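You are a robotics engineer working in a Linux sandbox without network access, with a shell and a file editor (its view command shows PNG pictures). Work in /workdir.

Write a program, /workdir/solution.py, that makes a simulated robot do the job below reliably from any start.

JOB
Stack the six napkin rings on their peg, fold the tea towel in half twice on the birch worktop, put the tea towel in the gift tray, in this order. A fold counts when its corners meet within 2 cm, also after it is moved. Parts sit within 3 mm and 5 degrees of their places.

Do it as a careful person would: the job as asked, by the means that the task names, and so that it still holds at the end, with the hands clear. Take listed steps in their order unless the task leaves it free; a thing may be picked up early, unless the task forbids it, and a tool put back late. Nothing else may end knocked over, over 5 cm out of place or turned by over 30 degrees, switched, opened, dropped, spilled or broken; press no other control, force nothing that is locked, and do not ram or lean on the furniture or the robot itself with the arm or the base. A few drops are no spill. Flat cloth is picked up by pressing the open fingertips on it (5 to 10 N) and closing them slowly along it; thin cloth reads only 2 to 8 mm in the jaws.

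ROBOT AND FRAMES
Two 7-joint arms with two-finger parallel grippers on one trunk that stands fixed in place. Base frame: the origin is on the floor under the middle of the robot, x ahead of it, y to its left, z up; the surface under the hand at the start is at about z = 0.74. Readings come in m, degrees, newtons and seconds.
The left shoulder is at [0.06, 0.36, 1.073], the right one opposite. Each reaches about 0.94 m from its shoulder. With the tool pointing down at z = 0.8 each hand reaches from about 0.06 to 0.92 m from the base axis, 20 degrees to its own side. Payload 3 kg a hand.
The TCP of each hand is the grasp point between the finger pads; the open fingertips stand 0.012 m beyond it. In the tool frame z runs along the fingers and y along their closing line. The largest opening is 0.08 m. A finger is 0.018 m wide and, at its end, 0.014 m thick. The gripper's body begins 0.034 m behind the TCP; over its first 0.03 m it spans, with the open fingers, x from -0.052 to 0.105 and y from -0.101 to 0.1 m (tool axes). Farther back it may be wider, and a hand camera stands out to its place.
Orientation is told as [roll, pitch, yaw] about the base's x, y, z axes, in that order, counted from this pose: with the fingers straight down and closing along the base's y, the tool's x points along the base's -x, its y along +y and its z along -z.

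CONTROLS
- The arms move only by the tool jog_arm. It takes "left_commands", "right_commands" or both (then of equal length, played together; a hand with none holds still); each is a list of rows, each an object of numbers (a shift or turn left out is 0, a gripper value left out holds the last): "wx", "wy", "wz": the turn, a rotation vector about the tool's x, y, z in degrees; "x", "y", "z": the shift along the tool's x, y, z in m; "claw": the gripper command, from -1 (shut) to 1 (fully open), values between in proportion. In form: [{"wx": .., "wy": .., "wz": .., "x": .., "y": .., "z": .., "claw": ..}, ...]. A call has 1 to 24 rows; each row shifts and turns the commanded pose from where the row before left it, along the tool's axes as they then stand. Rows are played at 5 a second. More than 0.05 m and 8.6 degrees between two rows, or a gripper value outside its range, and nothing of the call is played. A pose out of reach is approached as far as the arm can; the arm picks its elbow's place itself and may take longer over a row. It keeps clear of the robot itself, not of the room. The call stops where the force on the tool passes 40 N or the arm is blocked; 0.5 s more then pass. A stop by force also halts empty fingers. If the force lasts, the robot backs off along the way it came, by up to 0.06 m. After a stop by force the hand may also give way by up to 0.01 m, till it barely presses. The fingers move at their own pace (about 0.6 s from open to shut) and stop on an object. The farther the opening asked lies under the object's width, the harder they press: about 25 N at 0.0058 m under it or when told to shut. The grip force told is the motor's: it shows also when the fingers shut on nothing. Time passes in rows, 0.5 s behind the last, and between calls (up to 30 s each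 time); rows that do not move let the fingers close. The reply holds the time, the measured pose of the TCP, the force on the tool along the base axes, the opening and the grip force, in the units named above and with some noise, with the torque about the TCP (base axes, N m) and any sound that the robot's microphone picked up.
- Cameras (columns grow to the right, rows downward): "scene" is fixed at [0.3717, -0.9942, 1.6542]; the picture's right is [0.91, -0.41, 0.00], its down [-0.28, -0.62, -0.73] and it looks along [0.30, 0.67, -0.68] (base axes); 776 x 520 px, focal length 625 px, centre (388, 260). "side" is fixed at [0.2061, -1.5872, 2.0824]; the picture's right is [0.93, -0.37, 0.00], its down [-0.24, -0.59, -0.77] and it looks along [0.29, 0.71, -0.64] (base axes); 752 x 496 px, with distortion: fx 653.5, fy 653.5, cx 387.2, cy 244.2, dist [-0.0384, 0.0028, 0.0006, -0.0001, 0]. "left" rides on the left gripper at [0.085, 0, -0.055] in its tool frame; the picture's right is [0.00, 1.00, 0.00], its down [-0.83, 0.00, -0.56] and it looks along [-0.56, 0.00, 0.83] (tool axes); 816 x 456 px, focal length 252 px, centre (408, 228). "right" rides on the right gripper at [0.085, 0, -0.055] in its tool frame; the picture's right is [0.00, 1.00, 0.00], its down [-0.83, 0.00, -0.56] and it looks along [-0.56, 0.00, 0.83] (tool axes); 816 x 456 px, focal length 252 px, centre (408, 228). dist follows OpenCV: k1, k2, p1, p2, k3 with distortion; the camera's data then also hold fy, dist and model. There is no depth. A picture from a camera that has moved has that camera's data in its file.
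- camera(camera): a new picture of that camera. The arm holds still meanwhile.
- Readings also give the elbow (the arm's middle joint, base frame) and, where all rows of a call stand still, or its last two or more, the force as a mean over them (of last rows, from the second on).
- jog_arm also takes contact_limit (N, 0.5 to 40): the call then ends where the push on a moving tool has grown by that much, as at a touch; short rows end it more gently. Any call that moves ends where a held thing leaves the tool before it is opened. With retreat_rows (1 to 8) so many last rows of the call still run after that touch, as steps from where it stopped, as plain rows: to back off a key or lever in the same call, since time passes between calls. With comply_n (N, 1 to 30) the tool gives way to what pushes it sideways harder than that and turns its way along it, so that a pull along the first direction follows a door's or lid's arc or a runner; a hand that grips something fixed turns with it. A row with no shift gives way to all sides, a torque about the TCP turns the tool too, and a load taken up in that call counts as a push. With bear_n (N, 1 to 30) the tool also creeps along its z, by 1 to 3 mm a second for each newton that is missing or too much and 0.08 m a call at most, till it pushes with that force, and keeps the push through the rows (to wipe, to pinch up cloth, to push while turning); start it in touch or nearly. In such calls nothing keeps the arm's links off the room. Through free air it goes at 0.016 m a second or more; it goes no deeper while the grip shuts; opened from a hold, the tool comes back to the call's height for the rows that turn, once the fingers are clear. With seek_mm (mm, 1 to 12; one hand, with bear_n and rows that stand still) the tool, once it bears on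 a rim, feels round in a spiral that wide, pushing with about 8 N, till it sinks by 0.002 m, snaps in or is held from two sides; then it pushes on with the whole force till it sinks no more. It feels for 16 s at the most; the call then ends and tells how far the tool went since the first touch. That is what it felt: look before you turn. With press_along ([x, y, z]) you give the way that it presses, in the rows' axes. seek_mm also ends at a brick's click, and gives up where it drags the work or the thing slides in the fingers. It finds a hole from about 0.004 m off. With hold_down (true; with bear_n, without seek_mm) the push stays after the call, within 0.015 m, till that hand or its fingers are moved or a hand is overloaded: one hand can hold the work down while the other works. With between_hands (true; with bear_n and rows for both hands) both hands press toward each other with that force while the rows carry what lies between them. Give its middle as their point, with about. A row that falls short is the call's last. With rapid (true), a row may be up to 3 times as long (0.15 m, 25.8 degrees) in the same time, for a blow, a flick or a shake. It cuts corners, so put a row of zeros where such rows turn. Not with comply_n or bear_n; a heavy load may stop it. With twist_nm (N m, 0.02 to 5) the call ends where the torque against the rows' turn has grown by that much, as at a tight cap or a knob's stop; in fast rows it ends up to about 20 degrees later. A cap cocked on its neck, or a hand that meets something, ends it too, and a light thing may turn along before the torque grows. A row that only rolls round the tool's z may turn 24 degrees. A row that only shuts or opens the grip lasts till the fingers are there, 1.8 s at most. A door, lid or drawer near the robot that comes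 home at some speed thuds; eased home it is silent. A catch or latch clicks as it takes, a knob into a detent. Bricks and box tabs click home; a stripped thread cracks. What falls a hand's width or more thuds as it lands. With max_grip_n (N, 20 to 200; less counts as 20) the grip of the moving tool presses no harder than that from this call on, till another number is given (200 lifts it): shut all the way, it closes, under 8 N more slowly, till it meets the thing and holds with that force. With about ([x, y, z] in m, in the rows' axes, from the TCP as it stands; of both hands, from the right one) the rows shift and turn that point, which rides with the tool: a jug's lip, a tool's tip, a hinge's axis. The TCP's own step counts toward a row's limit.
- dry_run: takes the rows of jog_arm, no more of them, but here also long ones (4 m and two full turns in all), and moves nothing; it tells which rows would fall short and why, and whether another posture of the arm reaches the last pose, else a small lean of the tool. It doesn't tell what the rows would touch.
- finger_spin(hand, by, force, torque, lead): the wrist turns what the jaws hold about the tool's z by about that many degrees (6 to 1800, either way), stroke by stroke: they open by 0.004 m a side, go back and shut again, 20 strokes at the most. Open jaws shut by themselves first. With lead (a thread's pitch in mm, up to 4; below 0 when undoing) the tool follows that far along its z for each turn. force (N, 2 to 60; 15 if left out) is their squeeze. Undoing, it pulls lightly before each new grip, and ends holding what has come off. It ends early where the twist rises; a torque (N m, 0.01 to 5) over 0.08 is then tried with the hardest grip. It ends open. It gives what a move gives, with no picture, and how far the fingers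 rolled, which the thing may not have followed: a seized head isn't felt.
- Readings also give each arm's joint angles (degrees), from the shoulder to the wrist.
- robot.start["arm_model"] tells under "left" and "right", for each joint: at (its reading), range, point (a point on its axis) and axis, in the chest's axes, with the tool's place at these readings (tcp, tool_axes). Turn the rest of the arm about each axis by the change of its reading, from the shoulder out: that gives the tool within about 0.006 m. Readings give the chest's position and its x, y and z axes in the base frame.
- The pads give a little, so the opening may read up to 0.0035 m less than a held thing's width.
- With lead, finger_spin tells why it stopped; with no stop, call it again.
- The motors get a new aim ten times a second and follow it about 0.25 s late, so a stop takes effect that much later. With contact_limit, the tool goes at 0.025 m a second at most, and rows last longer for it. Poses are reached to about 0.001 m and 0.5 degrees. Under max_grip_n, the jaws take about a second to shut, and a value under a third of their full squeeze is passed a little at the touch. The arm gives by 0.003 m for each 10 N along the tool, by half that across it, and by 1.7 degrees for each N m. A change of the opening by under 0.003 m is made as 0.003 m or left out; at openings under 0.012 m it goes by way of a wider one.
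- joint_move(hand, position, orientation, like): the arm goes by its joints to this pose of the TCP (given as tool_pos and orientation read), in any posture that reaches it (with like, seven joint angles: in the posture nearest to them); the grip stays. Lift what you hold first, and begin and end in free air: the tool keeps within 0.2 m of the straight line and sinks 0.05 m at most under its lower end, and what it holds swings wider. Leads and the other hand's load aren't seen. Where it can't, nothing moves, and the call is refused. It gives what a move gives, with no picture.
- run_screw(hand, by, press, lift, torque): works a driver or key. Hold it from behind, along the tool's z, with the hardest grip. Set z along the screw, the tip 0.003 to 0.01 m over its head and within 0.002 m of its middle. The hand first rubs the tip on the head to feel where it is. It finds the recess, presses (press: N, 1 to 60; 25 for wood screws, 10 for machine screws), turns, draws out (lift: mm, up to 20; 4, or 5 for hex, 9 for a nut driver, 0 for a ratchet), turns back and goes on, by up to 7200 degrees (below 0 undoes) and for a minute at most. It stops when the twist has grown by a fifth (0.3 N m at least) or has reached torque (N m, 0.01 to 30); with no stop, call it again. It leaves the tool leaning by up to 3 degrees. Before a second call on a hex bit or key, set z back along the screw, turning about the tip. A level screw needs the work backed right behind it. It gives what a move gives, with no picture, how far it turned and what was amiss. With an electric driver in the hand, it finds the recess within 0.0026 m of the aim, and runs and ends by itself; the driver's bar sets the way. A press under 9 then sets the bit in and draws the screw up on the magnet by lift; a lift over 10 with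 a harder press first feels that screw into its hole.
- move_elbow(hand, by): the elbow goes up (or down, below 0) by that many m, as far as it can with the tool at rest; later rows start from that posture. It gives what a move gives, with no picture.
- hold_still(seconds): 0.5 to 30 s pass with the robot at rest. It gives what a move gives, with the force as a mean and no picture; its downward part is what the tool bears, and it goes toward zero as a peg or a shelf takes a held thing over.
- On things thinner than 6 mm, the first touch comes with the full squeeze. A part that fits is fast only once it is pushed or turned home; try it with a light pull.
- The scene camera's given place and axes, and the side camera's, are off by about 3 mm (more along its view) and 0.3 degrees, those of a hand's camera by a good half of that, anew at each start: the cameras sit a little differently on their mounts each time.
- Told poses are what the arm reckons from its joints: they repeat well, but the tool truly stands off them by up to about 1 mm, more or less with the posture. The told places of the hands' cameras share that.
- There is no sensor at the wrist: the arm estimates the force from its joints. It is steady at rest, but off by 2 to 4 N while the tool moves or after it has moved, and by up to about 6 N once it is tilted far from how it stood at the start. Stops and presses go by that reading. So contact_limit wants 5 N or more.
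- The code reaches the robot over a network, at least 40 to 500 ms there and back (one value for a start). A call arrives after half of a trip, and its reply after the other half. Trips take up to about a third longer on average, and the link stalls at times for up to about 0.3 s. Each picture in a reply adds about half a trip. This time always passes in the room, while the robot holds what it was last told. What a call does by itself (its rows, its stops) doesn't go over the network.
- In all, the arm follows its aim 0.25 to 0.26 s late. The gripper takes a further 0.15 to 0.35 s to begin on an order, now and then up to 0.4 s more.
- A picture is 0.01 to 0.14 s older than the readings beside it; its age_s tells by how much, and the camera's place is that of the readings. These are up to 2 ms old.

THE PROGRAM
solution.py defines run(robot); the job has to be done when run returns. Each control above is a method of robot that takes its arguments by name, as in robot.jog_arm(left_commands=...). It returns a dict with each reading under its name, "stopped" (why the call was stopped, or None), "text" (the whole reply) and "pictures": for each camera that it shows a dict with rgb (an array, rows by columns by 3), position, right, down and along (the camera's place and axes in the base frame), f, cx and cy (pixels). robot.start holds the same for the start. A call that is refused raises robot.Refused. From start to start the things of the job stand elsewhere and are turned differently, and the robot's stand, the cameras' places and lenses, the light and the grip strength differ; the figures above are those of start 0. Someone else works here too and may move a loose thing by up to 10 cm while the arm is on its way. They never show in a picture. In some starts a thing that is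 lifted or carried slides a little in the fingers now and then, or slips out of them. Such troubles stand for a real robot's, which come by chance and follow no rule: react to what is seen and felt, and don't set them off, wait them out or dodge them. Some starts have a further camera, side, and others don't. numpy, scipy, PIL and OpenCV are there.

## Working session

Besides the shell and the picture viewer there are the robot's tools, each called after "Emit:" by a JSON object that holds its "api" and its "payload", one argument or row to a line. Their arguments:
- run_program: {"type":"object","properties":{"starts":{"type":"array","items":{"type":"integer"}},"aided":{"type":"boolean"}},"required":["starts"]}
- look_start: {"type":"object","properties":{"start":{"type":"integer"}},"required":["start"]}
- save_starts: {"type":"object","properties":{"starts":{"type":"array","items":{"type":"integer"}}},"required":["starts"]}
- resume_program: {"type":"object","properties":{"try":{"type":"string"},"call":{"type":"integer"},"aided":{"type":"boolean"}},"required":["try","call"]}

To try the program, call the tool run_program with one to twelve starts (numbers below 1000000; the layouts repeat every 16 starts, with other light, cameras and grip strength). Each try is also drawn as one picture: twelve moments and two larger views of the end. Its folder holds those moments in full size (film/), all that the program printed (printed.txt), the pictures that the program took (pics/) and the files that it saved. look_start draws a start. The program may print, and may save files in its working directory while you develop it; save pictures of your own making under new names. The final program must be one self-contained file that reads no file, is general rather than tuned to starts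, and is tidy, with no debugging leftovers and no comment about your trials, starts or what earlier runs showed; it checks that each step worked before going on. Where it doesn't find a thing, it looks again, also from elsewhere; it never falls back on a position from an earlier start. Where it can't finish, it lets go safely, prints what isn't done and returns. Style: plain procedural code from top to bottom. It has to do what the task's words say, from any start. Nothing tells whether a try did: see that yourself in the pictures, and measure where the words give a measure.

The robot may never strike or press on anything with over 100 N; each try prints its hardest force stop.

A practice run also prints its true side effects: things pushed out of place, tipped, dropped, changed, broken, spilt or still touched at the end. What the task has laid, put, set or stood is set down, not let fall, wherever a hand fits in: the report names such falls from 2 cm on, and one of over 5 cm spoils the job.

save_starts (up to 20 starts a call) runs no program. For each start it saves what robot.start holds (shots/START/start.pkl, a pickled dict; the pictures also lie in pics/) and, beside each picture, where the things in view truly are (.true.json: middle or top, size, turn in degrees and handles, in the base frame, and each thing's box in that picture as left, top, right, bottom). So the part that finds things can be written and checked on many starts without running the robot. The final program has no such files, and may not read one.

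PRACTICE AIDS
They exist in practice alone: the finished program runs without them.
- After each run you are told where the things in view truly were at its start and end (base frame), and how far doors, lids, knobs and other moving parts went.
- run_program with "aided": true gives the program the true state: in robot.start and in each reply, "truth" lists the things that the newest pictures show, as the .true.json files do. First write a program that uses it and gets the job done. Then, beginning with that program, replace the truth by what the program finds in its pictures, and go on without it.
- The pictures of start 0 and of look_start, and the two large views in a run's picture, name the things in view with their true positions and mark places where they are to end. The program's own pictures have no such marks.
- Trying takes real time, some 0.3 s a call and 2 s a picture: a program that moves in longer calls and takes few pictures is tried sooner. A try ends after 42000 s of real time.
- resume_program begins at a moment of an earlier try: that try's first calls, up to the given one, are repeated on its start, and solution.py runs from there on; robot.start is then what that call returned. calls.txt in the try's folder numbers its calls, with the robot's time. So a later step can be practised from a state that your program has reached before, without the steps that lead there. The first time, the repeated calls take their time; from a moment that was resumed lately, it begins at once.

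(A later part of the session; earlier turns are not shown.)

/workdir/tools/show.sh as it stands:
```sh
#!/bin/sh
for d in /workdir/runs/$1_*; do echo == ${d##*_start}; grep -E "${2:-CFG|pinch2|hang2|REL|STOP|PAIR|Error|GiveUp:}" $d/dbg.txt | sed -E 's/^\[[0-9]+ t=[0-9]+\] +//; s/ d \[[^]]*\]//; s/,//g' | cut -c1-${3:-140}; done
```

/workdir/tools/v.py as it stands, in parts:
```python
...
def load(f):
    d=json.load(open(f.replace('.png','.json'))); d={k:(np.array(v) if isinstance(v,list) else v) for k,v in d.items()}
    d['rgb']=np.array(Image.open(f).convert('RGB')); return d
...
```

Emit:
{"api": "run_program", "payload": {
  "starts": [586,590,602,606,618,622,634,638,650,654,666,670],
  "aided": true
}}

```text
start 586: the program ran to its end; ended at 167 s after 85 calls; force stops 0; side effects: none; picture: runs/025_start586/film.png
truly, at the start (base frame, m): napkin ring middle [0.302, 0.423, 0.758], turned 164.0 degrees; napkin ring middle [0.28, 0.531, 0.754], turned 173.0 degrees; napkin ring middle [0.397, 0.393, 0.758], turned -40.0 degrees; napkin ring middle [0.404, 0.497, 0.758], turned -60.0 degrees; napkin ring middle [0.469, 0.359, 0.754], turned -175.0 degrees; napkin ring middle [0.483, 0.531, 0.758], turned 170.0 degrees; tea towel middle [0.664, 0.173, 0.741], its own corners [[0.82, 0.418, 0.741], [0.484, 0.395, 0.752], [0.512, -0.063, 0.741], [0.845, -0.041, 0.747]], 100% lying open; birch worktop top [0.648, 0.09, 0.74], turned -90.0 degrees; gift tray top [0.5, -0.344, 0.744], turned -96.0 degrees; wooden peg middle [0.57, 0.455, 0.818], turned -90.0 degrees; ring board middle [0.453, 0.455, 0.744], turned -90.0 degrees
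truly, at the end (base frame, m): napkin ring middle [0.302, 0.423, 0.758], turned 164.0 degrees; napkin ring middle [0.28, 0.531, 0.754], turned 173.0 degrees; napkin ring middle [0.397, 0.393, 0.758], turned -40.0 degrees; napkin ring middle [0.404, 0.497, 0.758], turned -60.0 degrees; napkin ring middle [0.469, 0.359, 0.754], turned -174.0 degrees; napkin ring middle [0.483, 0.531, 0.758], turned 170.0 degrees; tea towel middle [0.529, -0.076, 0.744], its own corners [[0.657, -0.018, 0.741], [0.642, -0.015, 0.746], [0.641, -0.005, 0.744], [0.652, -0.003, 0.743]], 27% lying open; birch worktop top [0.648, 0.09, 0.74], turned -90.0 degrees; gift tray top [0.5, -0.344, 0.744], turned -96.0 degrees; gift tray middle [0.5, -0.344, 0.752], turned -96.0 degrees; wooden peg middle [0.57, 0.455, 0.818], turned -90.0 degrees; ring board middle [0.453, 0.455, 0.744], turned -90.0 degrees; ink pot middle [0.703, -0.665, 0.75], turned -90.0 degrees
truly, parts that move: pink box inner wall turns from 90 (shut) to 0 (open) degrees: 0 at the start, 0 to 0 on the way, 0 at the end; pink box right front ear turns from 90 (shut) to 0 (open) degrees: -0 at the start, -0 to -0 on the way, -0 at the end; pink box wall top turns from 90 (shut) to 0 (open) degrees: -0 at the start, -0 to -0 on the way, -0 at the end

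start 590: the program ran to its end; ended at 155 s after 84 calls; force stops 0; side effects: none; picture: runs/025_start590/film.png
truly, at the start (base frame, m): napkin ring middle [0.381, 0.271, 0.755], turned 112.0 degrees; napkin ring middle [0.426, 0.347, 0.758], turned 160.0 degrees; napkin ring middle [0.469, 0.216, 0.755], turned 92.0 degrees; napkin ring middle [0.504, 0.347, 0.758], turned -60.0 degrees; napkin ring middle [0.581, 0.263, 0.759], turned 9.0 degrees; napkin ring middle [0.582, 0.347, 0.758], turned 80.0 degrees; tea towel middle [0.667, 0.009, 0.741], its own corners [[0.864, 0.223, 0.741], [0.53, 0.259, 0.75], [0.476, -0.197, 0.741], [0.81, -0.235, 0.741]], 100% lying open; birch worktop top [0.748, -0.06, 0.74], turned -90.0 degrees; gift tray top [0.567, -0.487, 0.744], turned -85.0 degrees; wooden peg middle [0.67, 0.305, 0.818], turned -90.0 degrees; ring board middle [0.553, 0.305, 0.744], turned -90.0 degrees
truly, at the end (base frame, m): napkin ring middle [0.381, 0.271, 0.755], turned 112.0 degrees; napkin ring middle [0.426, 0.347, 0.758], turned 160.0 degrees; napkin ring middle [0.469, 0.216, 0.755], turned 92.0 degrees; napkin ring middle [0.504, 0.347, 0.758], turned -60.0 degrees; napkin ring middle [0.582, 0.262, 0.758], turned 10.0 degrees; napkin ring middle [0.582, 0.347, 0.758], turned 80.0 degrees; tea towel middle [0.567, -0.498, 0.749], its own corners [[0.674, -0.421, 0.745], [0.638, -0.409, 0.748], [0.649, -0.389, 0.745], [0.675, -0.418, 0.747]], 27% lying open; birch worktop top [0.748, -0.06, 0.74], turned -90.0 degrees; gift tray top [0.567, -0.49, 0.744], turned -85.0 degrees; gift tray middle [0.567, -0.49, 0.752], turned -85.0 degrees; wooden peg middle [0.67, 0.305, 0.818], turned -90.0 degrees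; ring board middle [0.553, 0.305, 0.744], turned -90.0 degrees
truly, parts that move: pink box inner wall turns from 90 (shut) to 0 (open) degrees: 0 at the start, 0 to 0 on the way, 0 at the end; pink box wall top turns from 90 (shut) to 0 (open) degrees: -0 at the start, -0 to -0 on the way, -0 at the end; pink box front wall turns from 90 (shut) to 0 (open) degrees: -0 at the start, -0 to -0 on the way, -0 at the end

start 602: the program ran to its end; ended at 119 s after 64 calls; force stops 0; side effects: none; picture: runs/025_start602/film.png
truly, at the start (base frame, m): napkin ring middle [0.302, 0.423, 0.758], turned 164.0 degrees; napkin ring middle [0.28, 0.53, 0.754], turned 173.0 degrees; napkin ring middle [0.397, 0.393, 0.758], turned -40.0 degrees; napkin ring middle [0.404, 0.497, 0.758], turned -60.0 degrees; napkin ring middle [0.469, 0.359, 0.754], turned -175.0 degrees; napkin ring middle [0.483, 0.531, 0.758], turned 170.0 degrees; tea towel middle [0.664, 0.173, 0.741], its own corners [[0.82, 0.418, 0.741], [0.485, 0.395, 0.752], [0.512, -0.063, 0.741], [0.845, -0.042, 0.747]], 100% lying open; birch worktop top [0.648, 0.09, 0.74], turned -90.0 degrees; gift tray top [0.5, -0.345, 0.744], turned -96.0 degrees; ring board middle [0.453, 0.455, 0.744], turned -90.0 degrees; wooden peg middle [0.57, 0.455, 0.818], turned -90.0 degrees
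truly, at the end (base frame, m): napkin ring middle [0.302, 0.423, 0.758], turned 164.0 degrees; napkin ring middle [0.28, 0.53, 0.754], turned 173.0 degrees; napkin ring middle [0.397, 0.393, 0.758], turned -40.0 degrees; napkin ring middle [0.404, 0.497, 0.758], turned -60.0 degrees; napkin ring middle [0.469, 0.359, 0.754], turned -174.0 degrees; napkin ring middle [0.483, 0.531, 0.758], turned 170.0 degrees; tea towel middle [0.569, 0.042, 0.752], its own corners [[0.576, 0.179, 0.741], [0.533, 0.141, 0.741], [0.44, 0.117, 0.741], [0.571, 0.088, 0.741]], 31% lying open; birch worktop top [0.648, 0.09, 0.74], turned -90.0 degrees; gift tray top [0.5, -0.345, 0.744], turned -96.0 degrees; wooden peg middle [0.57, 0.455, 0.818], turned -90.0 degrees; gift tray middle [0.5, -0.345, 0.752], turned -96.0 degrees; ring board middle [0.453, 0.455, 0.744], turned -90.0 degrees

start 606: the program ran to its end; ended at 198 s after 87 calls; force stops 0; side effects: none; picture: runs/025_start606/film.png
truly, at the start (base frame, m): napkin ring middle [0.381, 0.271, 0.755], turned 112.0 degrees; napkin ring middle [0.426, 0.347, 0.758], turned 160.0 degrees; napkin ring middle [0.469, 0.216, 0.755], turned 92.0 degrees; napkin ring middle [0.504, 0.347, 0.758], turned -60.0 degrees; napkin ring middle [0.581, 0.263, 0.759], turned 9.0 degrees; napkin ring middle [0.582, 0.347, 0.758], turned 80.0 degrees; tea towel middle [0.667, 0.009, 0.741], its own corners [[0.865, 0.223, 0.741], [0.53, 0.259, 0.75], [0.476, -0.197, 0.741], [0.81, -0.235, 0.741]], 100% lying open; birch worktop top [0.748, -0.06, 0.74], turned -90.0 degrees; gift tray top [0.567, -0.487, 0.744], turned -85.0 degrees; wooden peg middle [0.67, 0.305, 0.818], turned -90.0 degrees; ring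 board middle [0.553, 0.305, 0.744], turned -90.0 degrees
truly, at the end (base frame, m): napkin ring middle [0.381, 0.271, 0.755], turned 112.0 degrees; napkin ring middle [0.426, 0.347, 0.758], turned 160.0 degrees; napkin ring middle [0.469, 0.216, 0.755], turned 92.0 degrees; napkin ring middle [0.504, 0.347, 0.758], turned -60.0 degrees; napkin ring middle [0.582, 0.262, 0.758], turned 10.0 degrees; napkin ring middle [0.582, 0.347, 0.758], turned 80.0 degrees; tea towel middle [0.574, -0.49, 0.748], its own corners [[0.68, -0.406, 0.745], [0.681, -0.413, 0.75], [0.684, -0.404, 0.747], [0.675, -0.401, 0.746]], 26% lying open; birch worktop top [0.748, -0.06, 0.74], turned -90.0 degrees; gift tray top [0.567, -0.487, 0.744], turned -85.0 degrees; gift tray middle [0.567, -0.487, 0.752], turned -85.0 degrees; wooden peg middle [0.67, 0.305, 0.818], turned -90.0 degrees; ring board middle [0.553, 0.305, 0.744], turned -90.0 degrees
truly, parts that move: pink box inner wall turns from 90 (shut) to 0 (open) degrees: 0 at the start, 0 to 0 on the way, 0 at the end; pink box right front ear turns from 90 (shut) to 0 (open) degrees: -0 at the start, -0 to -0 on the way, -0 at the end; pink box wall top turns from 90 (shut) to 0 (open) degrees: -0 at the start, -0 to -0 on the way, -0 at the end

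start 618: the program ran to its end; ended at 170 s after 84 calls; force stops 1, the hardest at 106 N; side effects: none; picture: runs/025_start618/film.png
truly, at the start (base frame, m): napkin ring middle [0.302, 0.423, 0.758], turned 164.0 degrees; napkin ring middle [0.28, 0.531, 0.754], turned 173.0 degrees; napkin ring middle [0.397, 0.393, 0.758], turned -40.0 degrees; napkin ring middle [0.404, 0.497, 0.758], turned -60.0 degrees; napkin ring middle [0.469, 0.359, 0.754], turned -175.0 degrees; napkin ring middle [0.483, 0.531, 0.758], turned 170.0 degrees; tea towel middle [0.664, 0.173, 0.741], its own corners [[0.82, 0.418, 0.741], [0.484, 0.395, 0.752], [0.512, -0.063, 0.741], [0.845, -0.041, 0.747]], 100% lying open; birch worktop top [0.648, 0.09, 0.74], turned -90.0 degrees; gift tray top [0.5, -0.344, 0.744], turned -96.0 degrees; wooden peg middle [0.57, 0.455, 0.818], turned -90.0 degrees; ring board middle [0.453, 0.455, 0.744], turned -90.0 degrees
truly, at the end (base frame, m): napkin ring middle [0.302, 0.423, 0.758], turned 164.0 degrees; napkin ring middle [0.28, 0.531, 0.754], turned 173.0 degrees; napkin ring middle [0.397, 0.393, 0.758], turned -40.0 degrees; napkin ring middle [0.404, 0.497, 0.758], turned -60.0 degrees; napkin ring middle [0.469, 0.359, 0.754], turned -174.0 degrees; napkin ring middle [0.483, 0.531, 0.758], turned 170.0 degrees; tea towel middle [0.535, -0.089, 0.749], its own corners [[0.564, -0.022, 0.741], [0.639, -0.034, 0.743], [0.632, -0.011, 0.741], [0.649, -0.03, 0.742]], 23% lying open; birch worktop top [0.648, 0.09, 0.74], turned -90.0 degrees; gift tray top [0.505, -0.345, 0.744], turned -95.0 degrees; gift tray middle [0.505, -0.345, 0.752], turned -95.0 degrees; wooden peg middle [0.57, 0.455, 0.818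], turned -90.0 degrees; ring board middle [0.453, 0.455, 0.744], turned -90.0 degrees; ink pot middle [0.703, -0.665, 0.75], turned -90.0 degrees
truly, parts that move: pink box inner wall turns from 90 (shut) to 0 (open) degrees: 0 at the start, 0 to 0 on the way, 0 at the end; pink box wall top turns from 90 (shut) to 0 (open) degrees: -0 at the start, -0 to -0 on the way, -0 at the end; pink box right front ear turns from 90 (shut) to 0 (open) degrees: -0 at the start, -0 to -0 on the way, -0 at the end

start 622: the program ran to its end; ended at 95 s after 46 calls; force stops 0; side effects: none; picture: runs/025_start622/film.png
truly, at the start (base frame, m): napkin ring middle [0.381, 0.271, 0.755], turned 112.0 degrees; napkin ring middle [0.426, 0.347, 0.758], turned 160.0 degrees; napkin ring middle [0.469, 0.216, 0.755], turned 92.0 degrees; napkin ring middle [0.504, 0.347, 0.758], turned -60.0 degrees; napkin ring middle [0.581, 0.263, 0.759], turned 9.0 degrees; napkin ring middle [0.582, 0.347, 0.758], turned 80.0 degrees; tea towel middle [0.667, 0.009, 0.741], its own corners [[0.865, 0.223, 0.741], [0.53, 0.259, 0.75], [0.476, -0.197, 0.741], [0.81, -0.235, 0.741]], 100% lying open; birch worktop top [0.748, -0.06, 0.74], turned -90.0 degrees; gift tray top [0.567, -0.487, 0.744], turned -85.0 degrees; ring board middle [0.553, 0.305, 0.744], turned -90.0 degrees; wooden peg middle [0.67, 0.305, 0.818], turned -90.0 degrees
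truly, at the end (base frame, m): napkin ring middle [0.381, 0.271, 0.755], turned 112.0 degrees; napkin ring middle [0.426, 0.347, 0.758], turned 160.0 degrees; napkin ring middle [0.469, 0.216, 0.755], turned 92.0 degrees; napkin ring middle [0.504, 0.347, 0.758], turned -60.0 degrees; napkin ring middle [0.582, 0.262, 0.758], turned 10.0 degrees; napkin ring middle [0.582, 0.347, 0.758], turned 80.0 degrees; tea towel middle [0.6, -0.065, 0.742], its own corners [[0.522, 0.166, 0.741], [0.524, 0.165, 0.743], [0.507, -0.282, 0.741], [0.536, -0.293, 0.741]], 52% lying open; birch worktop top [0.748, -0.06, 0.74], turned -90.0 degrees; gift tray top [0.567, -0.487, 0.744], turned -85.0 degrees; wooden peg middle [0.67, 0.305, 0.818], turned -90.0 degrees; ring board middle [0.553, 0.305, 0.744], turned -90.0 degrees; gift tray middle [0.567, -0.487, 0.752], turned -85.0 degrees
crashed

start 634: the program ran to its end; ended at 162 s after 85 calls; force stops 0; side effects: none; picture: runs/025_start634/film.png
truly, at the start (base frame, m): napkin ring middle [0.302, 0.423, 0.758], turned 164.0 degrees; napkin ring middle [0.28, 0.53, 0.754], turned 173.0 degrees; napkin ring middle [0.397, 0.393, 0.758], turned -40.0 degrees; napkin ring middle [0.404, 0.497, 0.758], turned -60.0 degrees; napkin ring middle [0.469, 0.359, 0.754], turned -175.0 degrees; napkin ring middle [0.483, 0.531, 0.758], turned 170.0 degrees; tea towel middle [0.664, 0.173, 0.741], its own corners [[0.82, 0.418, 0.741], [0.485, 0.395, 0.752], [0.512, -0.063, 0.741], [0.845, -0.042, 0.747]], 100% lying open; birch worktop top [0.648, 0.09, 0.74], turned -90.0 degrees; gift tray top [0.5, -0.345, 0.744], turned -96.0 degrees; ring board middle [0.453, 0.455, 0.744], turned -90.0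 degrees; wooden peg middle [0.57, 0.455, 0.818], turned -90.0 degrees
truly, at the end (base frame, m): napkin ring middle [0.302, 0.423, 0.758], turned 164.0 degrees; napkin ring middle [0.28, 0.53, 0.754], turned 173.0 degrees; napkin ring middle [0.397, 0.393, 0.758], turned -40.0 degrees; napkin ring middle [0.404, 0.497, 0.758], turned -60.0 degrees; napkin ring middle [0.469, 0.359, 0.754], turned -174.0 degrees; napkin ring middle [0.483, 0.531, 0.758], turned 170.0 degrees; tea towel middle [0.529, -0.077, 0.744], its own corners [[0.651, -0.015, 0.741], [0.646, -0.014, 0.746], [0.646, -0.006, 0.744], [0.646, -0.005, 0.742]], 27% lying open; birch worktop top [0.648, 0.09, 0.74], turned -90.0 degrees; gift tray top [0.5, -0.345, 0.744], turned -96.0 degrees; gift tray middle [0.5, -0.345, 0.752], turned -96.0 degrees; wooden peg middle [0.57, 0.455, 0.818], turned -90.0 degrees; ring board middle [0.453, 0.455, 0.744], turned -90.0 degrees; ink pot middle [0.703, -0.665, 0.75], turned -90.0 degrees
truly, parts that move: pink box inner wall turns from 90 (shut) to 0 (open) degrees: 0 at the start, 0 to 0 on the way, 0 at the end; pink box right front ear turns from 90 (shut) to 0 (open) degrees: -0 at the start, -0 to -0 on the way, -0 at the end; pink box wall top turns from 90 (shut) to 0 (open) degrees: -0 at the start, -0 to -0 on the way, -0 at the end

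start 638: the program ran to its end; ended at 154 s after 84 calls; force stops 0; side effects: none; picture: runs/025_start638/film.png
truly, at the start (base frame, m): napkin ring middle [0.381, 0.271, 0.755], turned 112.0 degrees; napkin ring middle [0.426, 0.347, 0.758], turned 160.0 degrees; napkin ring middle [0.469, 0.216, 0.755], turned 92.0 degrees; napkin ring middle [0.504, 0.347, 0.758], turned -60.0 degrees; napkin ring middle [0.581, 0.263, 0.759], turned 9.0 degrees; napkin ring middle [0.582, 0.347, 0.758], turned 80.0 degrees; tea towel middle [0.667, 0.009, 0.741], its own corners [[0.864, 0.223, 0.741], [0.53, 0.259, 0.75], [0.476, -0.197, 0.741], [0.81, -0.235, 0.741]], 100% lying open; birch worktop top [0.748, -0.06, 0.74], turned -90.0 degrees; gift tray top [0.567, -0.487, 0.744], turned -85.0 degrees; ring board middle [0.553, 0.305, 0.744], turned -90.0 degrees; wooden peg middle [0.67, 0.305, 0.818], turned -90.0 degrees; gift tray middle [0.567, -0.487, 0.752], turned -85.0 degrees
truly, at the end (base frame, m): napkin ring middle [0.381, 0.271, 0.755], turned 112.0 degrees; napkin ring middle [0.426, 0.347, 0.758], turned 160.0 degrees; napkin ring middle [0.469, 0.216, 0.755], turned 92.0 degrees; napkin ring middle [0.504, 0.347, 0.758], turned -60.0 degrees; napkin ring middle [0.582, 0.262, 0.758], turned 10.0 degrees; napkin ring middle [0.582, 0.347, 0.758], turned 80.0 degrees; tea towel middle [0.555, -0.227, 0.749], its own corners [[0.582, -0.155, 0.747], [0.655, -0.137, 0.743], [0.65, -0.127, 0.741], [0.605, -0.127, 0.741]], 26% lying open; birch worktop top [0.748, -0.06, 0.74], turned -90.0 degrees; gift tray top [0.568, -0.496, 0.744], turned -85.0 degrees; gift tray middle [0.568, -0.496, 0.752], turned -85.0 degrees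; wooden peg middle [0.67, 0.305, 0.818], turned -90.0 degrees; ring board middle [0.553, 0.305, 0.744], turned -90.0 degrees
truly, parts that move: pink box inner wall turns from 90 (shut) to 0 (open) degrees: 0 at the start, 0 to 0 on the way, 0 at the end; pink box right front ear turns from 90 (shut) to 0 (open) degrees: -0 at the start, -0 to -0 on the way, -0 at the end; pink box wall top turns from 90 (shut) to 0 (open) degrees: -0 at the start, -0 to -0 on the way, -0 at the end

start 650: the program ran to its end; ended at 121 s after 64 calls; force stops 0; side effects: none; picture: runs/025_start650/film.png
truly, at the start (base frame, m): napkin ring middle [0.302, 0.423, 0.758], turned 164.0 degrees; napkin ring middle [0.28, 0.531, 0.754], turned 173.0 degrees; napkin ring middle [0.397, 0.393, 0.758], turned -40.0 degrees; napkin ring middle [0.404, 0.497, 0.758], turned -60.0 degrees; napkin ring middle [0.469, 0.359, 0.754], turned -175.0 degrees; napkin ring middle [0.483, 0.531, 0.758], turned 170.0 degrees; tea towel middle [0.664, 0.173, 0.741], its own corners [[0.82, 0.418, 0.741], [0.484, 0.395, 0.752], [0.512, -0.063, 0.741], [0.845, -0.041, 0.747]], 100% lying open; birch worktop top [0.648, 0.09, 0.74], turned -90.0 degrees; gift tray top [0.5, -0.344, 0.744], turned -96.0 degrees; wooden peg middle [0.57, 0.455, 0.818], turned -90.0 degrees; ring board middle [0.453, 0.455, 0.744], turned -90.0 degrees
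truly, at the end (base frame, m): napkin ring middle [0.302, 0.423, 0.758], turned 164.0 degrees; napkin ring middle [0.28, 0.531, 0.754], turned 173.0 degrees; napkin ring middle [0.397, 0.393, 0.758], turned -40.0 degrees; napkin ring middle [0.404, 0.497, 0.758], turned -60.0 degrees; napkin ring middle [0.469, 0.359, 0.754], turned -174.0 degrees; napkin ring middle [0.483, 0.531, 0.758], turned 170.0 degrees; tea towel middle [0.557, 0.015, 0.748], its own corners [[0.481, 0.142, 0.741], [0.478, 0.13, 0.741], [0.487, 0.107, 0.741], [0.505, 0.117, 0.749]], 26% lying open; birch worktop top [0.648, 0.09, 0.74], turned -90.0 degrees; gift tray top [0.5, -0.344, 0.744], turned -96.0 degrees; wooden peg middle [0.57, 0.455, 0.818], turned -90.0 degrees; gift tray middle [0.5, -0.344, 0.752], turned -96.0 degrees; ring board middle [0.453, 0.455, 0.744], turned -90.0 degrees

start 654: the program ran to its end; ended at 164 s after 86 calls; force stops 0; side effects: none; picture: runs/025_start654/film.png
truly, at the start (base frame, m): napkin ring middle [0.381, 0.271, 0.755], turned 112.0 degrees; napkin ring middle [0.426, 0.347, 0.758], turned 160.0 degrees; napkin ring middle [0.469, 0.216, 0.755], turned 92.0 degrees; napkin ring middle [0.504, 0.347, 0.758], turned -60.0 degrees; napkin ring middle [0.581, 0.263, 0.759], turned 9.0 degrees; napkin ring middle [0.582, 0.347, 0.758], turned 80.0 degrees; tea towel middle [0.667, 0.009, 0.741], its own corners [[0.865, 0.223, 0.741], [0.53, 0.259, 0.75], [0.476, -0.197, 0.741], [0.81, -0.235, 0.741]], 100% lying open; birch worktop top [0.748, -0.06, 0.74], turned -90.0 degrees; gift tray top [0.567, -0.487, 0.744], turned -85.0 degrees; ring board middle [0.553, 0.305, 0.744], turned -90.0 degrees; wooden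 peg middle [0.67, 0.305, 0.818], turned -90.0 degrees
truly, at the end (base frame, m): napkin ring middle [0.381, 0.271, 0.755], turned 112.0 degrees; napkin ring middle [0.426, 0.347, 0.758], turned 160.0 degrees; napkin ring middle [0.469, 0.216, 0.755], turned 92.0 degrees; napkin ring middle [0.504, 0.347, 0.758], turned -60.0 degrees; napkin ring middle [0.582, 0.262, 0.758], turned 10.0 degrees; napkin ring middle [0.582, 0.347, 0.758], turned 80.0 degrees; tea towel middle [0.573, -0.487, 0.748], its own corners [[0.679, -0.396, 0.745], [0.677, -0.406, 0.749], [0.67, -0.394, 0.748], [0.67, -0.391, 0.747]], 26% lying open; birch worktop top [0.748, -0.06, 0.74], turned -90.0 degrees; gift tray top [0.567, -0.487, 0.744], turned -85.0 degrees; gift tray middle [0.567, -0.487, 0.752], turned -85.0 degrees; wooden peg middle [0.67, 0.305, 0.818], turned -90.0 degrees; ring board middle [0.553, 0.305, 0.744], turned -90.0 degrees
truly, parts that move: pink box inner wall turns from 90 (shut) to 0 (open) degrees: 0 at the start, 0 to 0 on the way, 0 at the end; pink box right front ear turns from 90 (shut) to 0 (open) degrees: -0 at the start, -0 to -0 on the way, -0 at the end; pink box wall top turns from 90 (shut) to 0 (open) degrees: -0 at the start, -0 to -0 on the way, -0 at the end

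start 666: the program ran to its end; ended at 148 s after 83 calls; force stops 0; side effects: none; picture: runs/025_start666/film.png
truly, at the start (base frame, m): napkin ring middle [0.302, 0.423, 0.758], turned 164.0 degrees; napkin ring middle [0.28, 0.53, 0.754], turned 173.0 degrees; napkin ring middle [0.397, 0.393, 0.758], turned -40.0 degrees; napkin ring middle [0.404, 0.497, 0.758], turned -60.0 degrees; napkin ring middle [0.469, 0.359, 0.754], turned -175.0 degrees; napkin ring middle [0.483, 0.531, 0.758], turned 170.0 degrees; tea towel middle [0.664, 0.173, 0.741], its own corners [[0.82, 0.418, 0.741], [0.485, 0.395, 0.752], [0.512, -0.063, 0.741], [0.845, -0.042, 0.747]], 100% lying open; birch worktop top [0.648, 0.09, 0.74], turned -90.0 degrees; gift tray top [0.5, -0.345, 0.744], turned -96.0 degrees; wooden peg middle [0.57, 0.455, 0.818], turned -90.0 degrees; ring board middle [0.453, 0.455, 0.744], turned -90.0 degrees
truly, at the end (base frame, m): napkin ring middle [0.302, 0.423, 0.758], turned 164.0 degrees; napkin ring middle [0.28, 0.53, 0.754], turned 173.0 degrees; napkin ring middle [0.397, 0.393, 0.758], turned -40.0 degrees; napkin ring middle [0.404, 0.497, 0.758], turned -60.0 degrees; napkin ring middle [0.469, 0.359, 0.754], turned -174.0 degrees; napkin ring middle [0.483, 0.531, 0.758], turned 170.0 degrees; tea towel middle [0.482, -0.319, 0.752], its own corners [[0.6, -0.234, 0.75], [0.481, -0.267, 0.752], [0.539, -0.219, 0.777], [0.587, -0.232, 0.768]], 25% lying open; birch worktop top [0.648, 0.09, 0.74], turned -90.0 degrees; gift tray top [0.5, -0.345, 0.744], turned -96.0 degrees; gift tray middle [0.5, -0.345, 0.752], turned -96.0 degrees; wooden peg middle [0.57, 0.455, 0.818], turned -90.0 degrees; ring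 board middle [0.453, 0.455, 0.744], turned -90.0 degrees; ink pot middle [0.703, -0.665, 0.75], turned -90.0 degrees
truly, parts that move: pink box inner wall turns from 90 (shut) to 0 (open) degrees: 0 at the start, 0 to 0 on the way, 0 at the end; pink box wall top turns from 90 (shut) to 0 (open) degrees: -0 at the start, -0 to -0 on the way, -0 at the end; pink box right front ear turns from 90 (shut) to 0 (open) degrees: -0 at the start, -0 to -0 on the way, -0 at the end

start 670: the program ran to its end; ended at 79 s after 46 calls; force stops 0; side effects: none; picture: runs/025_start670/film.png
truly, at the start (base frame, m): napkin ring middle [0.381, 0.271, 0.755], turned 112.0 degrees; napkin ring middle [0.426, 0.347, 0.758], turned 160.0 degrees; napkin ring middle [0.469, 0.216, 0.755], turned 92.0 degrees; napkin ring middle [0.504, 0.347, 0.758], turned -60.0 degrees; napkin ring middle [0.581, 0.263, 0.759], turned 9.0 degrees; napkin ring middle [0.582, 0.347, 0.758], turned 80.0 degrees; tea towel middle [0.667, 0.009, 0.741], its own corners [[0.865, 0.223, 0.741], [0.53, 0.259, 0.75], [0.476, -0.197, 0.741], [0.81, -0.235, 0.741]], 100% lying open; birch worktop top [0.748, -0.06, 0.74], turned -90.0 degrees; gift tray top [0.567, -0.487, 0.744], turned -85.0 degrees; wooden peg middle [0.67, 0.305, 0.818], turned -90.0 degrees; ring board middle [0.553, 0.305, 0.744], turned -90.0 degrees; card leaflet middle [1.042, -0.06, 0.873], turned -90.0 degrees
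truly, at the end (base frame, m): napkin ring middle [0.381, 0.271, 0.755], turned 112.0 degrees; napkin ring middle [0.426, 0.347, 0.758], turned 160.0 degrees; napkin ring middle [0.469, 0.216, 0.755], turned 92.0 degrees; napkin ring middle [0.504, 0.347, 0.758], turned -60.0 degrees; napkin ring middle [0.582, 0.262, 0.758], turned 11.0 degrees; napkin ring middle [0.582, 0.347, 0.758], turned 80.0 degrees; tea towel middle [0.601, -0.069, 0.744], its own corners [[0.521, 0.136, 0.741], [0.53, 0.161, 0.748], [0.522, -0.288, 0.746], [0.541, -0.298, 0.741]], 49% lying open; birch worktop top [0.748, -0.06, 0.74], turned -90.0 degrees; gift tray top [0.567, -0.487, 0.744], turned -85.0 degrees; wooden peg middle [0.67, 0.305, 0.818], turned -90.0 degrees; ring board middle [0.553, 0.305, 0.744], turned -90.0 degrees; gift tray middle [0.567, -0.487, 0.752], turned -85.0 degrees
crashed
```

```bash
cd /workdir; tools/show.sh 025 "CFG|pinch|hang|REL|STOP|PAIR|Error|GiveUp:|front" 135
```

```text
== 586
CFG A 0 (0 0.002 0.04 1)
hang1 across [-29 -23 -9 -9] along [35 -302 -305 31] z [24 21 15 19] w [2.4 2.2]
PAIR fold1 c0-c3 [2.0 1.0] c1-c2 [2.0 -1.0] c3 [705.0 134.0] top 17
pinch2 across [136 -127 -131 137] along [29 23 24 28] z [3 3 1 1] w [7.0 4.8]
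hang2 across [14 -7 1 6] along [25 8 8 20] z [35 44 36 30] w [6.6 3.7]
REL free long [-7 -3 4 7] side [10 -6 -8 3] max 21 at [548 129] top 24 w [34.7 34.7]
front 0.087 back 0.0906 heading 3
REL slid long [-8 -4 4 7] side [9 -5 -8 4] max 21 at [648 -9] top 25 w [80.1 39.8]
REL gripped long [-7 -5 4 8] side [10 -5 -8 3] max 21 at [648 -10] top 25 w [80.1 0.0]
REL in long [-7 -5 4 8] side [10 -5 -8 3] max 21 at [648 -10] top 25 w [80.1 0.0]
REL end long [-7 -5 4 8] side [10 -5 -8 3] max 21 at [648 -10] top 25 w [80.1 80.1]
== 590
CFG B 0 (0 0.002 0.04 1)
hang1 across [-26 -26 -3 -17] along [31 -303 -304 28] z [23 21 15 17] w [2.3 2.0]
PAIR fold1 c0-c3 [3.0 0.0] c1-c2 [3.0 1.0] c3 [705.0 132.0] top 15
pinch2 across [141 -129 -138 139] along [110 108 109 111] z [3 3 1 1] w 5.5
hang2 across [27 -29 -8 7] along [77 57 69 80] z [22 28 10 24] w 3.5
REL free long [-13 8 17 -12] side [10 -19 -9 19] max 43 at [537 106] top 47 w [79.8 35.4]
front 0.0987 back 0.1001 heading 7
REL slid long [-16 11 20 -14] side [13 -20 -9 16] max 43 at [642 -133] top 47 w [79.8 40.3]
REL gripped long [-14 7 20 -12] side [13 -19 -10 16] max 41 at [642 -135] top 50 w [79.8 2.3]
REL in long [-13 2 21 -10] side [14 -21 -7 15] max 40 at [658 -407] top 50 w [79.8 2.3]
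REL end long [-13 2 21 -10] side [14 -21 -8 15] max 41 at [659 -409] top 48 w [79.8 79.8]
== 602
CFG C 0 (0 0.002 0.04 1)
pinch1 across [137 -131 -133 125] along [79 79 -379 -372] z [1 1 1 1] w [5.0 2.7]
hang1 across [16 -14 -24 16] along [65 64 -360 -332] z [35 33 34 29] w [2.2 2.7]
PAIR across [-168 -174 -173 -174] along [62 69 -381 -327] z [1 1 1 1] w [35.2 34.7]
pinch2 across [-199 -206 203 152] along [-79 -85 -88 -85] z [1 1 1 1] w 7.2
hang2 across [13 -29 -34 100] along [26 -20 -62 9] z [1 18 25 1] w 6.6
REL free long [48 10 -14 -43] side [46 3 -90 41] max 149 at [530 131] top 37 w [79.6 34.7]
== 606
CFG A 1 (0 0.005 0.045 1)
hang1 across [-28 -19 5 -12] along [33 -301 -306 27] z [23 21 16 17] w [2.2 2.2]
PAIR fold1 c0-c3 [3.0 4.0] c1-c2 [3.0 3.0] c3 [704.0 132.0] top 14
pinch2 across [135 -129 -134 135] along [25 28 26 22] z [3 2 1 1] w [6.8 4.7]
hang2 across [1 -10 -9 -8] along [21 26 23 14] z [33 43 32 28] w [6.8 4.3]
REL free long [-4 -4 4 5] side [-1 7 3 -9] max 18 at [544 133] top 19 w [34.7 35.3]
front 0.0905 back 0.0927 heading 1
REL slid long [-4 -5 4 5] side [-1 6 3 -8] max 18 at [648 -127] top 35 w [80.0 45.0]
REL gripped long [-4 -5 4 5] side [-1 6 3 -8] max 18 at [648 -130] top 39 w [80.0 5.6]
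REL in long [0 -7 1 6] side [1 0 4 -5] max 14 at [679 -404] top 30 w [80.0 2.8]
REL end long [0 -7 2 5] side [0 0 4 -5] max 14 at [680 -406] top 28 w [80.0 80.0]
== 618
CFG B 1 (0 0.005 0.045 1)
hang1 across [-29 -19 -9 -11] along [34 -303 -306 29] z [24 21 16 19] w [2.1 2.1]
PAIR fold1 c0-c3 [1.0 1.0] c1-c2 [3.0 -2.0] c3 [706.0 132.0] top 16
pinch2 across [140 -130 -136 140] along [110 108 110 109] z [3 3 1 1] w 6.3
hang2 across [44 1 -4 18] along [23 67 65 56] z [21 35 18 15] w 3.8
REL free long [-2 -8 15 -3] side [-57 18 10 28] max 85 at [548 110] top 40 w [80.0 34.9]
front 0.126 back 0.0863 heading 1
STOP jog_arm {} stopped in row 3 (right hand): the force on the tool passed its limit at 106 N (the readings are from after the stop); 
REL slid long [-4 -8 14 -3] side [-57 19 10 28] max 85 at [621 -24] top 39 w [80.0 44.9]
REL gripped long [-4 -8 14 -3] side [-57 19 10 28] max 85 at [621 -24] top 39 w [80.0 0.0]
REL in long [-4 -8 14 -3] side [-57 19 10 28] max 85 at [621 -24] top 39 w [80.0 0.0]
REL end long [-4 -8 14 -3] side [-57 19 10 28] max 85 at [621 -24] top 39 w [80.0 79.8]
== 622
CFG C 1 (0 0.005 0.045 1)
pinch1 across [146 -142 -143 137] along [79 80 -380 -382] z [1 1 1 1] w [10.6 2.5]
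hang1 across [41 4 -40 27] along [35 47 -359 -363] z [17 28 22 34] w [8.3 2.5]
PAIR across [-173 -171 -188 -159] along [74 73 -374 -385] z [1 3 1 1] w [35.2 34.5]
STOP jog_arm {} stopped in row 5 (left hand): the arm was blocked (forearm on something outside); the commanded pose is now the measure
STOP jog_arm {} stopped in row 2 (left hand): the arm was blocked (forearm on something outside); the commanded pose is now the measure
<run_path>.GiveUp: a hand cannot get to its place (stopped in row 2 (left hand): the arm was blocked (forearm on something outside); th
== 634
CFG A 2 (0 0.0 0.035 1)
hang1 across [-28 -22 -10 -12] along [33 -304 -307 28] z [24 21 16 19] w [2.0 2.0]
PAIR fold1 c0-c3 [1.0 1.0] c1-c2 [3.0 -2.0] c3 [704.0 130.0] top 17
pinch2 across [133 -130 -134 134] along [26 22 23 24] z [3 3 1 1] w [6.8 6.5]
hang2 across [6 -6 -4 -2] along [22 12 13 14] z [34 43 32 28] w [6.5 3.4]
REL free long [-5 -4 4 5] side [5 0 -2 -2] max 12 at [545 117] top 26 w [35.4 35.4]
front 0.0899 back 0.0902 heading 6
REL slid long [-5 -4 4 6] side [5 0 -2 -2] max 13 at [648 -7] top 25 w [79.9 35.0]
REL gripped long [-5 -4 4 5] side [4 -1 -2 -2] max 11 at [647 -10] top 25 w [79.9 0.0]
REL in long [-5 -4 4 5] side [4 -1 -2 -2] max 11 at [647 -10] top 25 w [79.9 0.0]
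REL end long [-5 -4 4 5] side [4 -1 -2 -2] max 11 at [647 -10] top 25 w [79.9 79.9]
== 638
CFG B 2 (0 0.0 0.035 1)
hang1 across [-29 -23 6 -12] along [34 -302 -305 28] z [23 20 16 18] w [2.2 2.2]
PAIR fold1 c0-c3 [3.0 5.0] c1-c2 [3.0 4.0] c3 [705.0 130.0] top 14
pinch2 across [125 -135 -140 138] along [114 113 112 111] z [3 2 1 1] w 3.2
hang2 across [-5 0 4 -23] along [41 72 74 50] z [24 23 13 16] w 3.2
REL free long [-11 -7 5 14] side [-43 32 27 -17] max 75 at [550 109] top 33 w [79.9 35.3]
front 0.1108 back 0.0889 heading -3
REL slid long [-15 -4 7 11] side [-42 32 28 -17] max 75 at [622 -132] top 29 w [79.9 34.6]
REL gripped long [-15 -4 7 11] side [-42 32 27 -17] max 75 at [623 -137] top 29 w [79.9 0.0]
REL in long [-15 -3 7 11] side [-42 32 28 -17] max 75 at [623 -136] top 29 w [79.9 0.0]
REL end long [-15 -3 7 11] side [-42 32 28 -17] max 75 at [623 -136] top 29 w [79.9 79.9]
== 650
CFG C 2 (0 0.0 0.035 1)
pinch1 across [135 -133 -134 122] along [79 81 -378 -382] z [1 1 1 1] w [2.2 3.0]
hang1 across [40 9 -40 39] along [51 58 -374 -350] z [34 29 50 47] w [2.2 3.0]
PAIR across [-165 -173 -158 -121] along [75 76 -382 -354] z [1 1 1 2] w [35.2 35.2]
pinch2 across [-208 -198 200 177] along [-73 -82 -81 -43] z [1 1 1 1] w 6.3
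hang2 across [21 18 30 -4] along [-61 -66 -54 -42] z [10 25 26 35] w 3.0
REL free long [18 6 -17 -7] side [-7 -10 -1 17] max 36 at [488 124] top 30 w [79.5 35.2]
== 654
CFG A 3 (0 0.008 0.04 1)
hang1 across [-28 -24 6 -13] along [35 -301 -303 30] z [23 20 15 18] w [2.5 2.2]
PAIR fold1 c0-c3 [3.0 4.0] c1-c2 [3.0 4.0] c3 [702.0 134.0] top 14
pinch2 across [135 -127 -131 138] along [29 28 24 23] z [3 1 1 1] w [7.1 3.5]
hang2 across [8 -1 -2 1] along [29 29 23 22] z [37 48 36 31] w [5.9 3.5]
REL free long [-5 -6 5 8] side [4 3 -3 -5] max 16 at [552 135] top 26 w [34.9 35.5]
front 0.0896 back 0.0913 heading -1
REL slid long [-5 -6 4 7] side [5 3 -3 -5] max 16 at [655 -125] top 28 w [79.8 39.8]
REL gripped long [-4 -8 4 8] side [5 2 -3 -5] max 17 at [654 -126] top 39 w [79.8 4.2]
REL in long [0 -10 3 6] side [6 3 -4 -4] max 17 at [674 -397] top 42 w [79.8 4.1]
REL end long [0 -9 3 6] side [5 2 -4 -3] max 17 at [674 -397] top 35 w [79.8 80.0]
== 666
CFG B 3 (0 0.008 0.04 1)
hang1 across [-29 -23 -8 -13] along [36 -301 -303 32] z [24 20 15 19] w [2.0 2.0]
PAIR fold1 c0-c3 [2.0 1.0] c1-c2 [2.0 -1.0] c3 [705.0 133.0] top 17
pinch2 across [140 -125 -137 139] along [112 110 108 112] z [3 2 1 1] w 5.0
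hang2 across [2 -54 -15 13] along [75 49 62 58] z [24 37 16 16] w 3.7
REL free long [-26 15 13 -1] side [43 -58 9 5] max 110 at [554 112] top 48 w [80.0 34.8]
front 0.0937 back 0.088 heading -9
REL slid long [-17 1 16 0] side [53 -65 13 0] max 119 at [602 -11] top 38 w [80.0 39.8]
REL gripped long [-15 1 16 -1] side [52 -67 14 1] max 121 at [604 -12] top 43 w [80.0 2.0]
REL in long [10 -38 18 10] side [48 -68 -14 35] max 125 at [552 -238] top 46 w [80.0 2.0]
REL end long [9 -36 18 10] side [48 -67 -15 34] max 124 at [552 -238] top 45 w [80.0 79.8]
== 670
CFG C 3 (0 0.008 0.04 1)
pinch1 across [144 -142 -144 142] along [79 80 -380 -380] z [1 1 1 1] w [10.2 9.5]
hang1 across [25 14 -36 -3] along [47 54 -341 -366] z [15 32 31 37] w [2.5 2.5]
PAIR across [-174 -165 -173 -154] along [47 72 -377 -387] z [1 8 5 1] w [35.5 35.5]
STOP jog_arm {} stopped in row 5 (left hand): the arm was blocked (forearm on something outside); the commanded pose is now the measure
STOP jog_arm {} stopped in row 2 (left hand): the arm was blocked (forearm on something outside); the commanded pose is now the measure
<run_path>.GiveUp: a hand cannot get to its place (stopped in row 2 (left hand): the arm was blocked (forearm on something outside); th
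```

```bash
cd /workdir; grep STOP runs/025_start618/dbg.txt | cut -c1-600; python3 - <<'E'
import pickle,numpy as np
L=pickle.load(open('runs/025_start618/log.pkl','rb'))
i=[k for k,l in enumerate(L) if l[3].get('stopped')][0]
for l in L[i-5:i+3]:
    r=l[3]
    if 'right_tool_pos' in r: print(l[0],l[1],l[2],r['t'],'R',r['right_tool_pos'],r['right_orientation'],r['right_force'],r['right_elbow'],r['right_joint angles'],'L',r['left_tool_pos'],r['left_force'])
E
tail -22 runs/025_start618/calls.txt | cut -c1-150; ls runs/025_start618/film
```

```text
[71 t=148] STOP jog_arm {} stopped in row 3 (right hand): the force on the tool passed its limit at 106 N (the readings are from after the stop); the commanded pose is now the measured one [0.4998, 0.3313, 1.0494] [0.2, -0.9, -1.0] [0.5156, -0.1958, 0.7768] [-0.4, -1.4, 3.8]
66 jog_arm {} 136.8 R [0.5974, 0.0253, 0.758] [-0.1, -0.1, 1.3] [0.1, 0.9, 0.5] [0.2471, -0.136, 1.2199] [56.4, 49.5, -22.4, 97.6, 27.5, 38.4, 17.9] L [0.5, 0.3308, 1.0496] [0.0, -1.4, -0.4]
67 jog_arm {'bear_n': 5} 138.8 R [0.5973, 0.0255, 0.7568] [0.0, -0.2, 1.3] [1.4, -0.9, 3.4] [0.2471, -0.136, 1.2199] [56.2, 49.6, -22.2, 97.6, 27.6, 38.1, 17.9] L [0.4999, 0.3308, 1.0497] [-0.2, -1.4, -0.3]
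68 jog_arm {'bear_n': 5} 142.2 R [0.5305, -0.0656, 0.7565] [0.2, 0.3, -95.8] [2.9, 1.0, 6.0] [0.19, -0.1249, 1.2589] [71.3, 42.9, -35.9, 120.4, 49.2, 32.0, 94.9] L [0.4999, 0.3307, 1.0496] [-0.5, -1.3, -1.0]
69 jog_arm {} 143.6 R [0.5289, -0.0664, 0.8562] [0.0, 0.0, -95.8] [-0.9, 1.6, -3.3] [0.155, -0.1651, 1.317] [80.4, 30.5, -47.7, 124.8, 36.2, 39.4, 103.3] L [0.5, 0.3311, 1.0493] [-0.6, -1.2, -1.1]
70 jog_arm {} 146.7 R [0.5157, -0.1952, 0.8308] [0.3, 0.1, -6.1] [-0.4, 1.8, -3.3] [0.1921, -0.2451, 1.3488] [55.8, 19.2, -32.8, 139.3, 24.4, 26.4, 8.5] L [0.4998, 0.3311, 1.0494] [-0.3, -0.9, -0.9]
71 jog_arm {} 148.1 R [0.5156, -0.1958, 0.7768] [-0.5, 0.2, -5.9] [-0.4, -1.4, 3.8] [0.2221, -0.2151, 1.317] [51.6, 28.1, -26.6, 136.6, 33.8, 21.7, 1.7] L [0.4998, 0.3313, 1.0494] [0.2, -0.9, -1.0]
72 jog_arm {'bear_n': 9} 150.1 R [0.5156, -0.1957, 0.7766] [-0.7, 0.1, -6.0] [-1.5, -1.9, 9.2] [0.2221, -0.2151, 1.317] [51.8, 28.2, -26.7, 136.6, 33.7, 21.6, 2.0] L [0.4997, 0.3311, 1.0495] [-0.1, -1.0, -1.0]
63 130.9 s camera
64 132.9 s jog_arm
65 135.3 s jog_arm
66 136.8 s jog_arm
67 138.8 s jog_arm
68 142.2 s jog_arm
69 143.6 s jog_arm
70 146.7 s jog_arm
71 148.1 s jog_arm
72 150.1 s jog_arm
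73 150.3 s camera
74 154.1 s jog_arm
75 154.3 s camera
76 154.7 s camera
77 160.3 s jog_arm
78 162.7 s jog_arm
79 163.0 s camera
80 165.3 s jog_arm
81 166.7 s jog_arm
82 167.6 s jog_arm
83 169.1 s jog_arm
84 169.4 s camera
00_0s.png
01_13s.png
02_31s.png
03_42s.png
04_63s.png
05_77s.png
06_93s.png
07_114s.png
08_125s.png
09_142s.png
10_154s.png
11_170s.png
```

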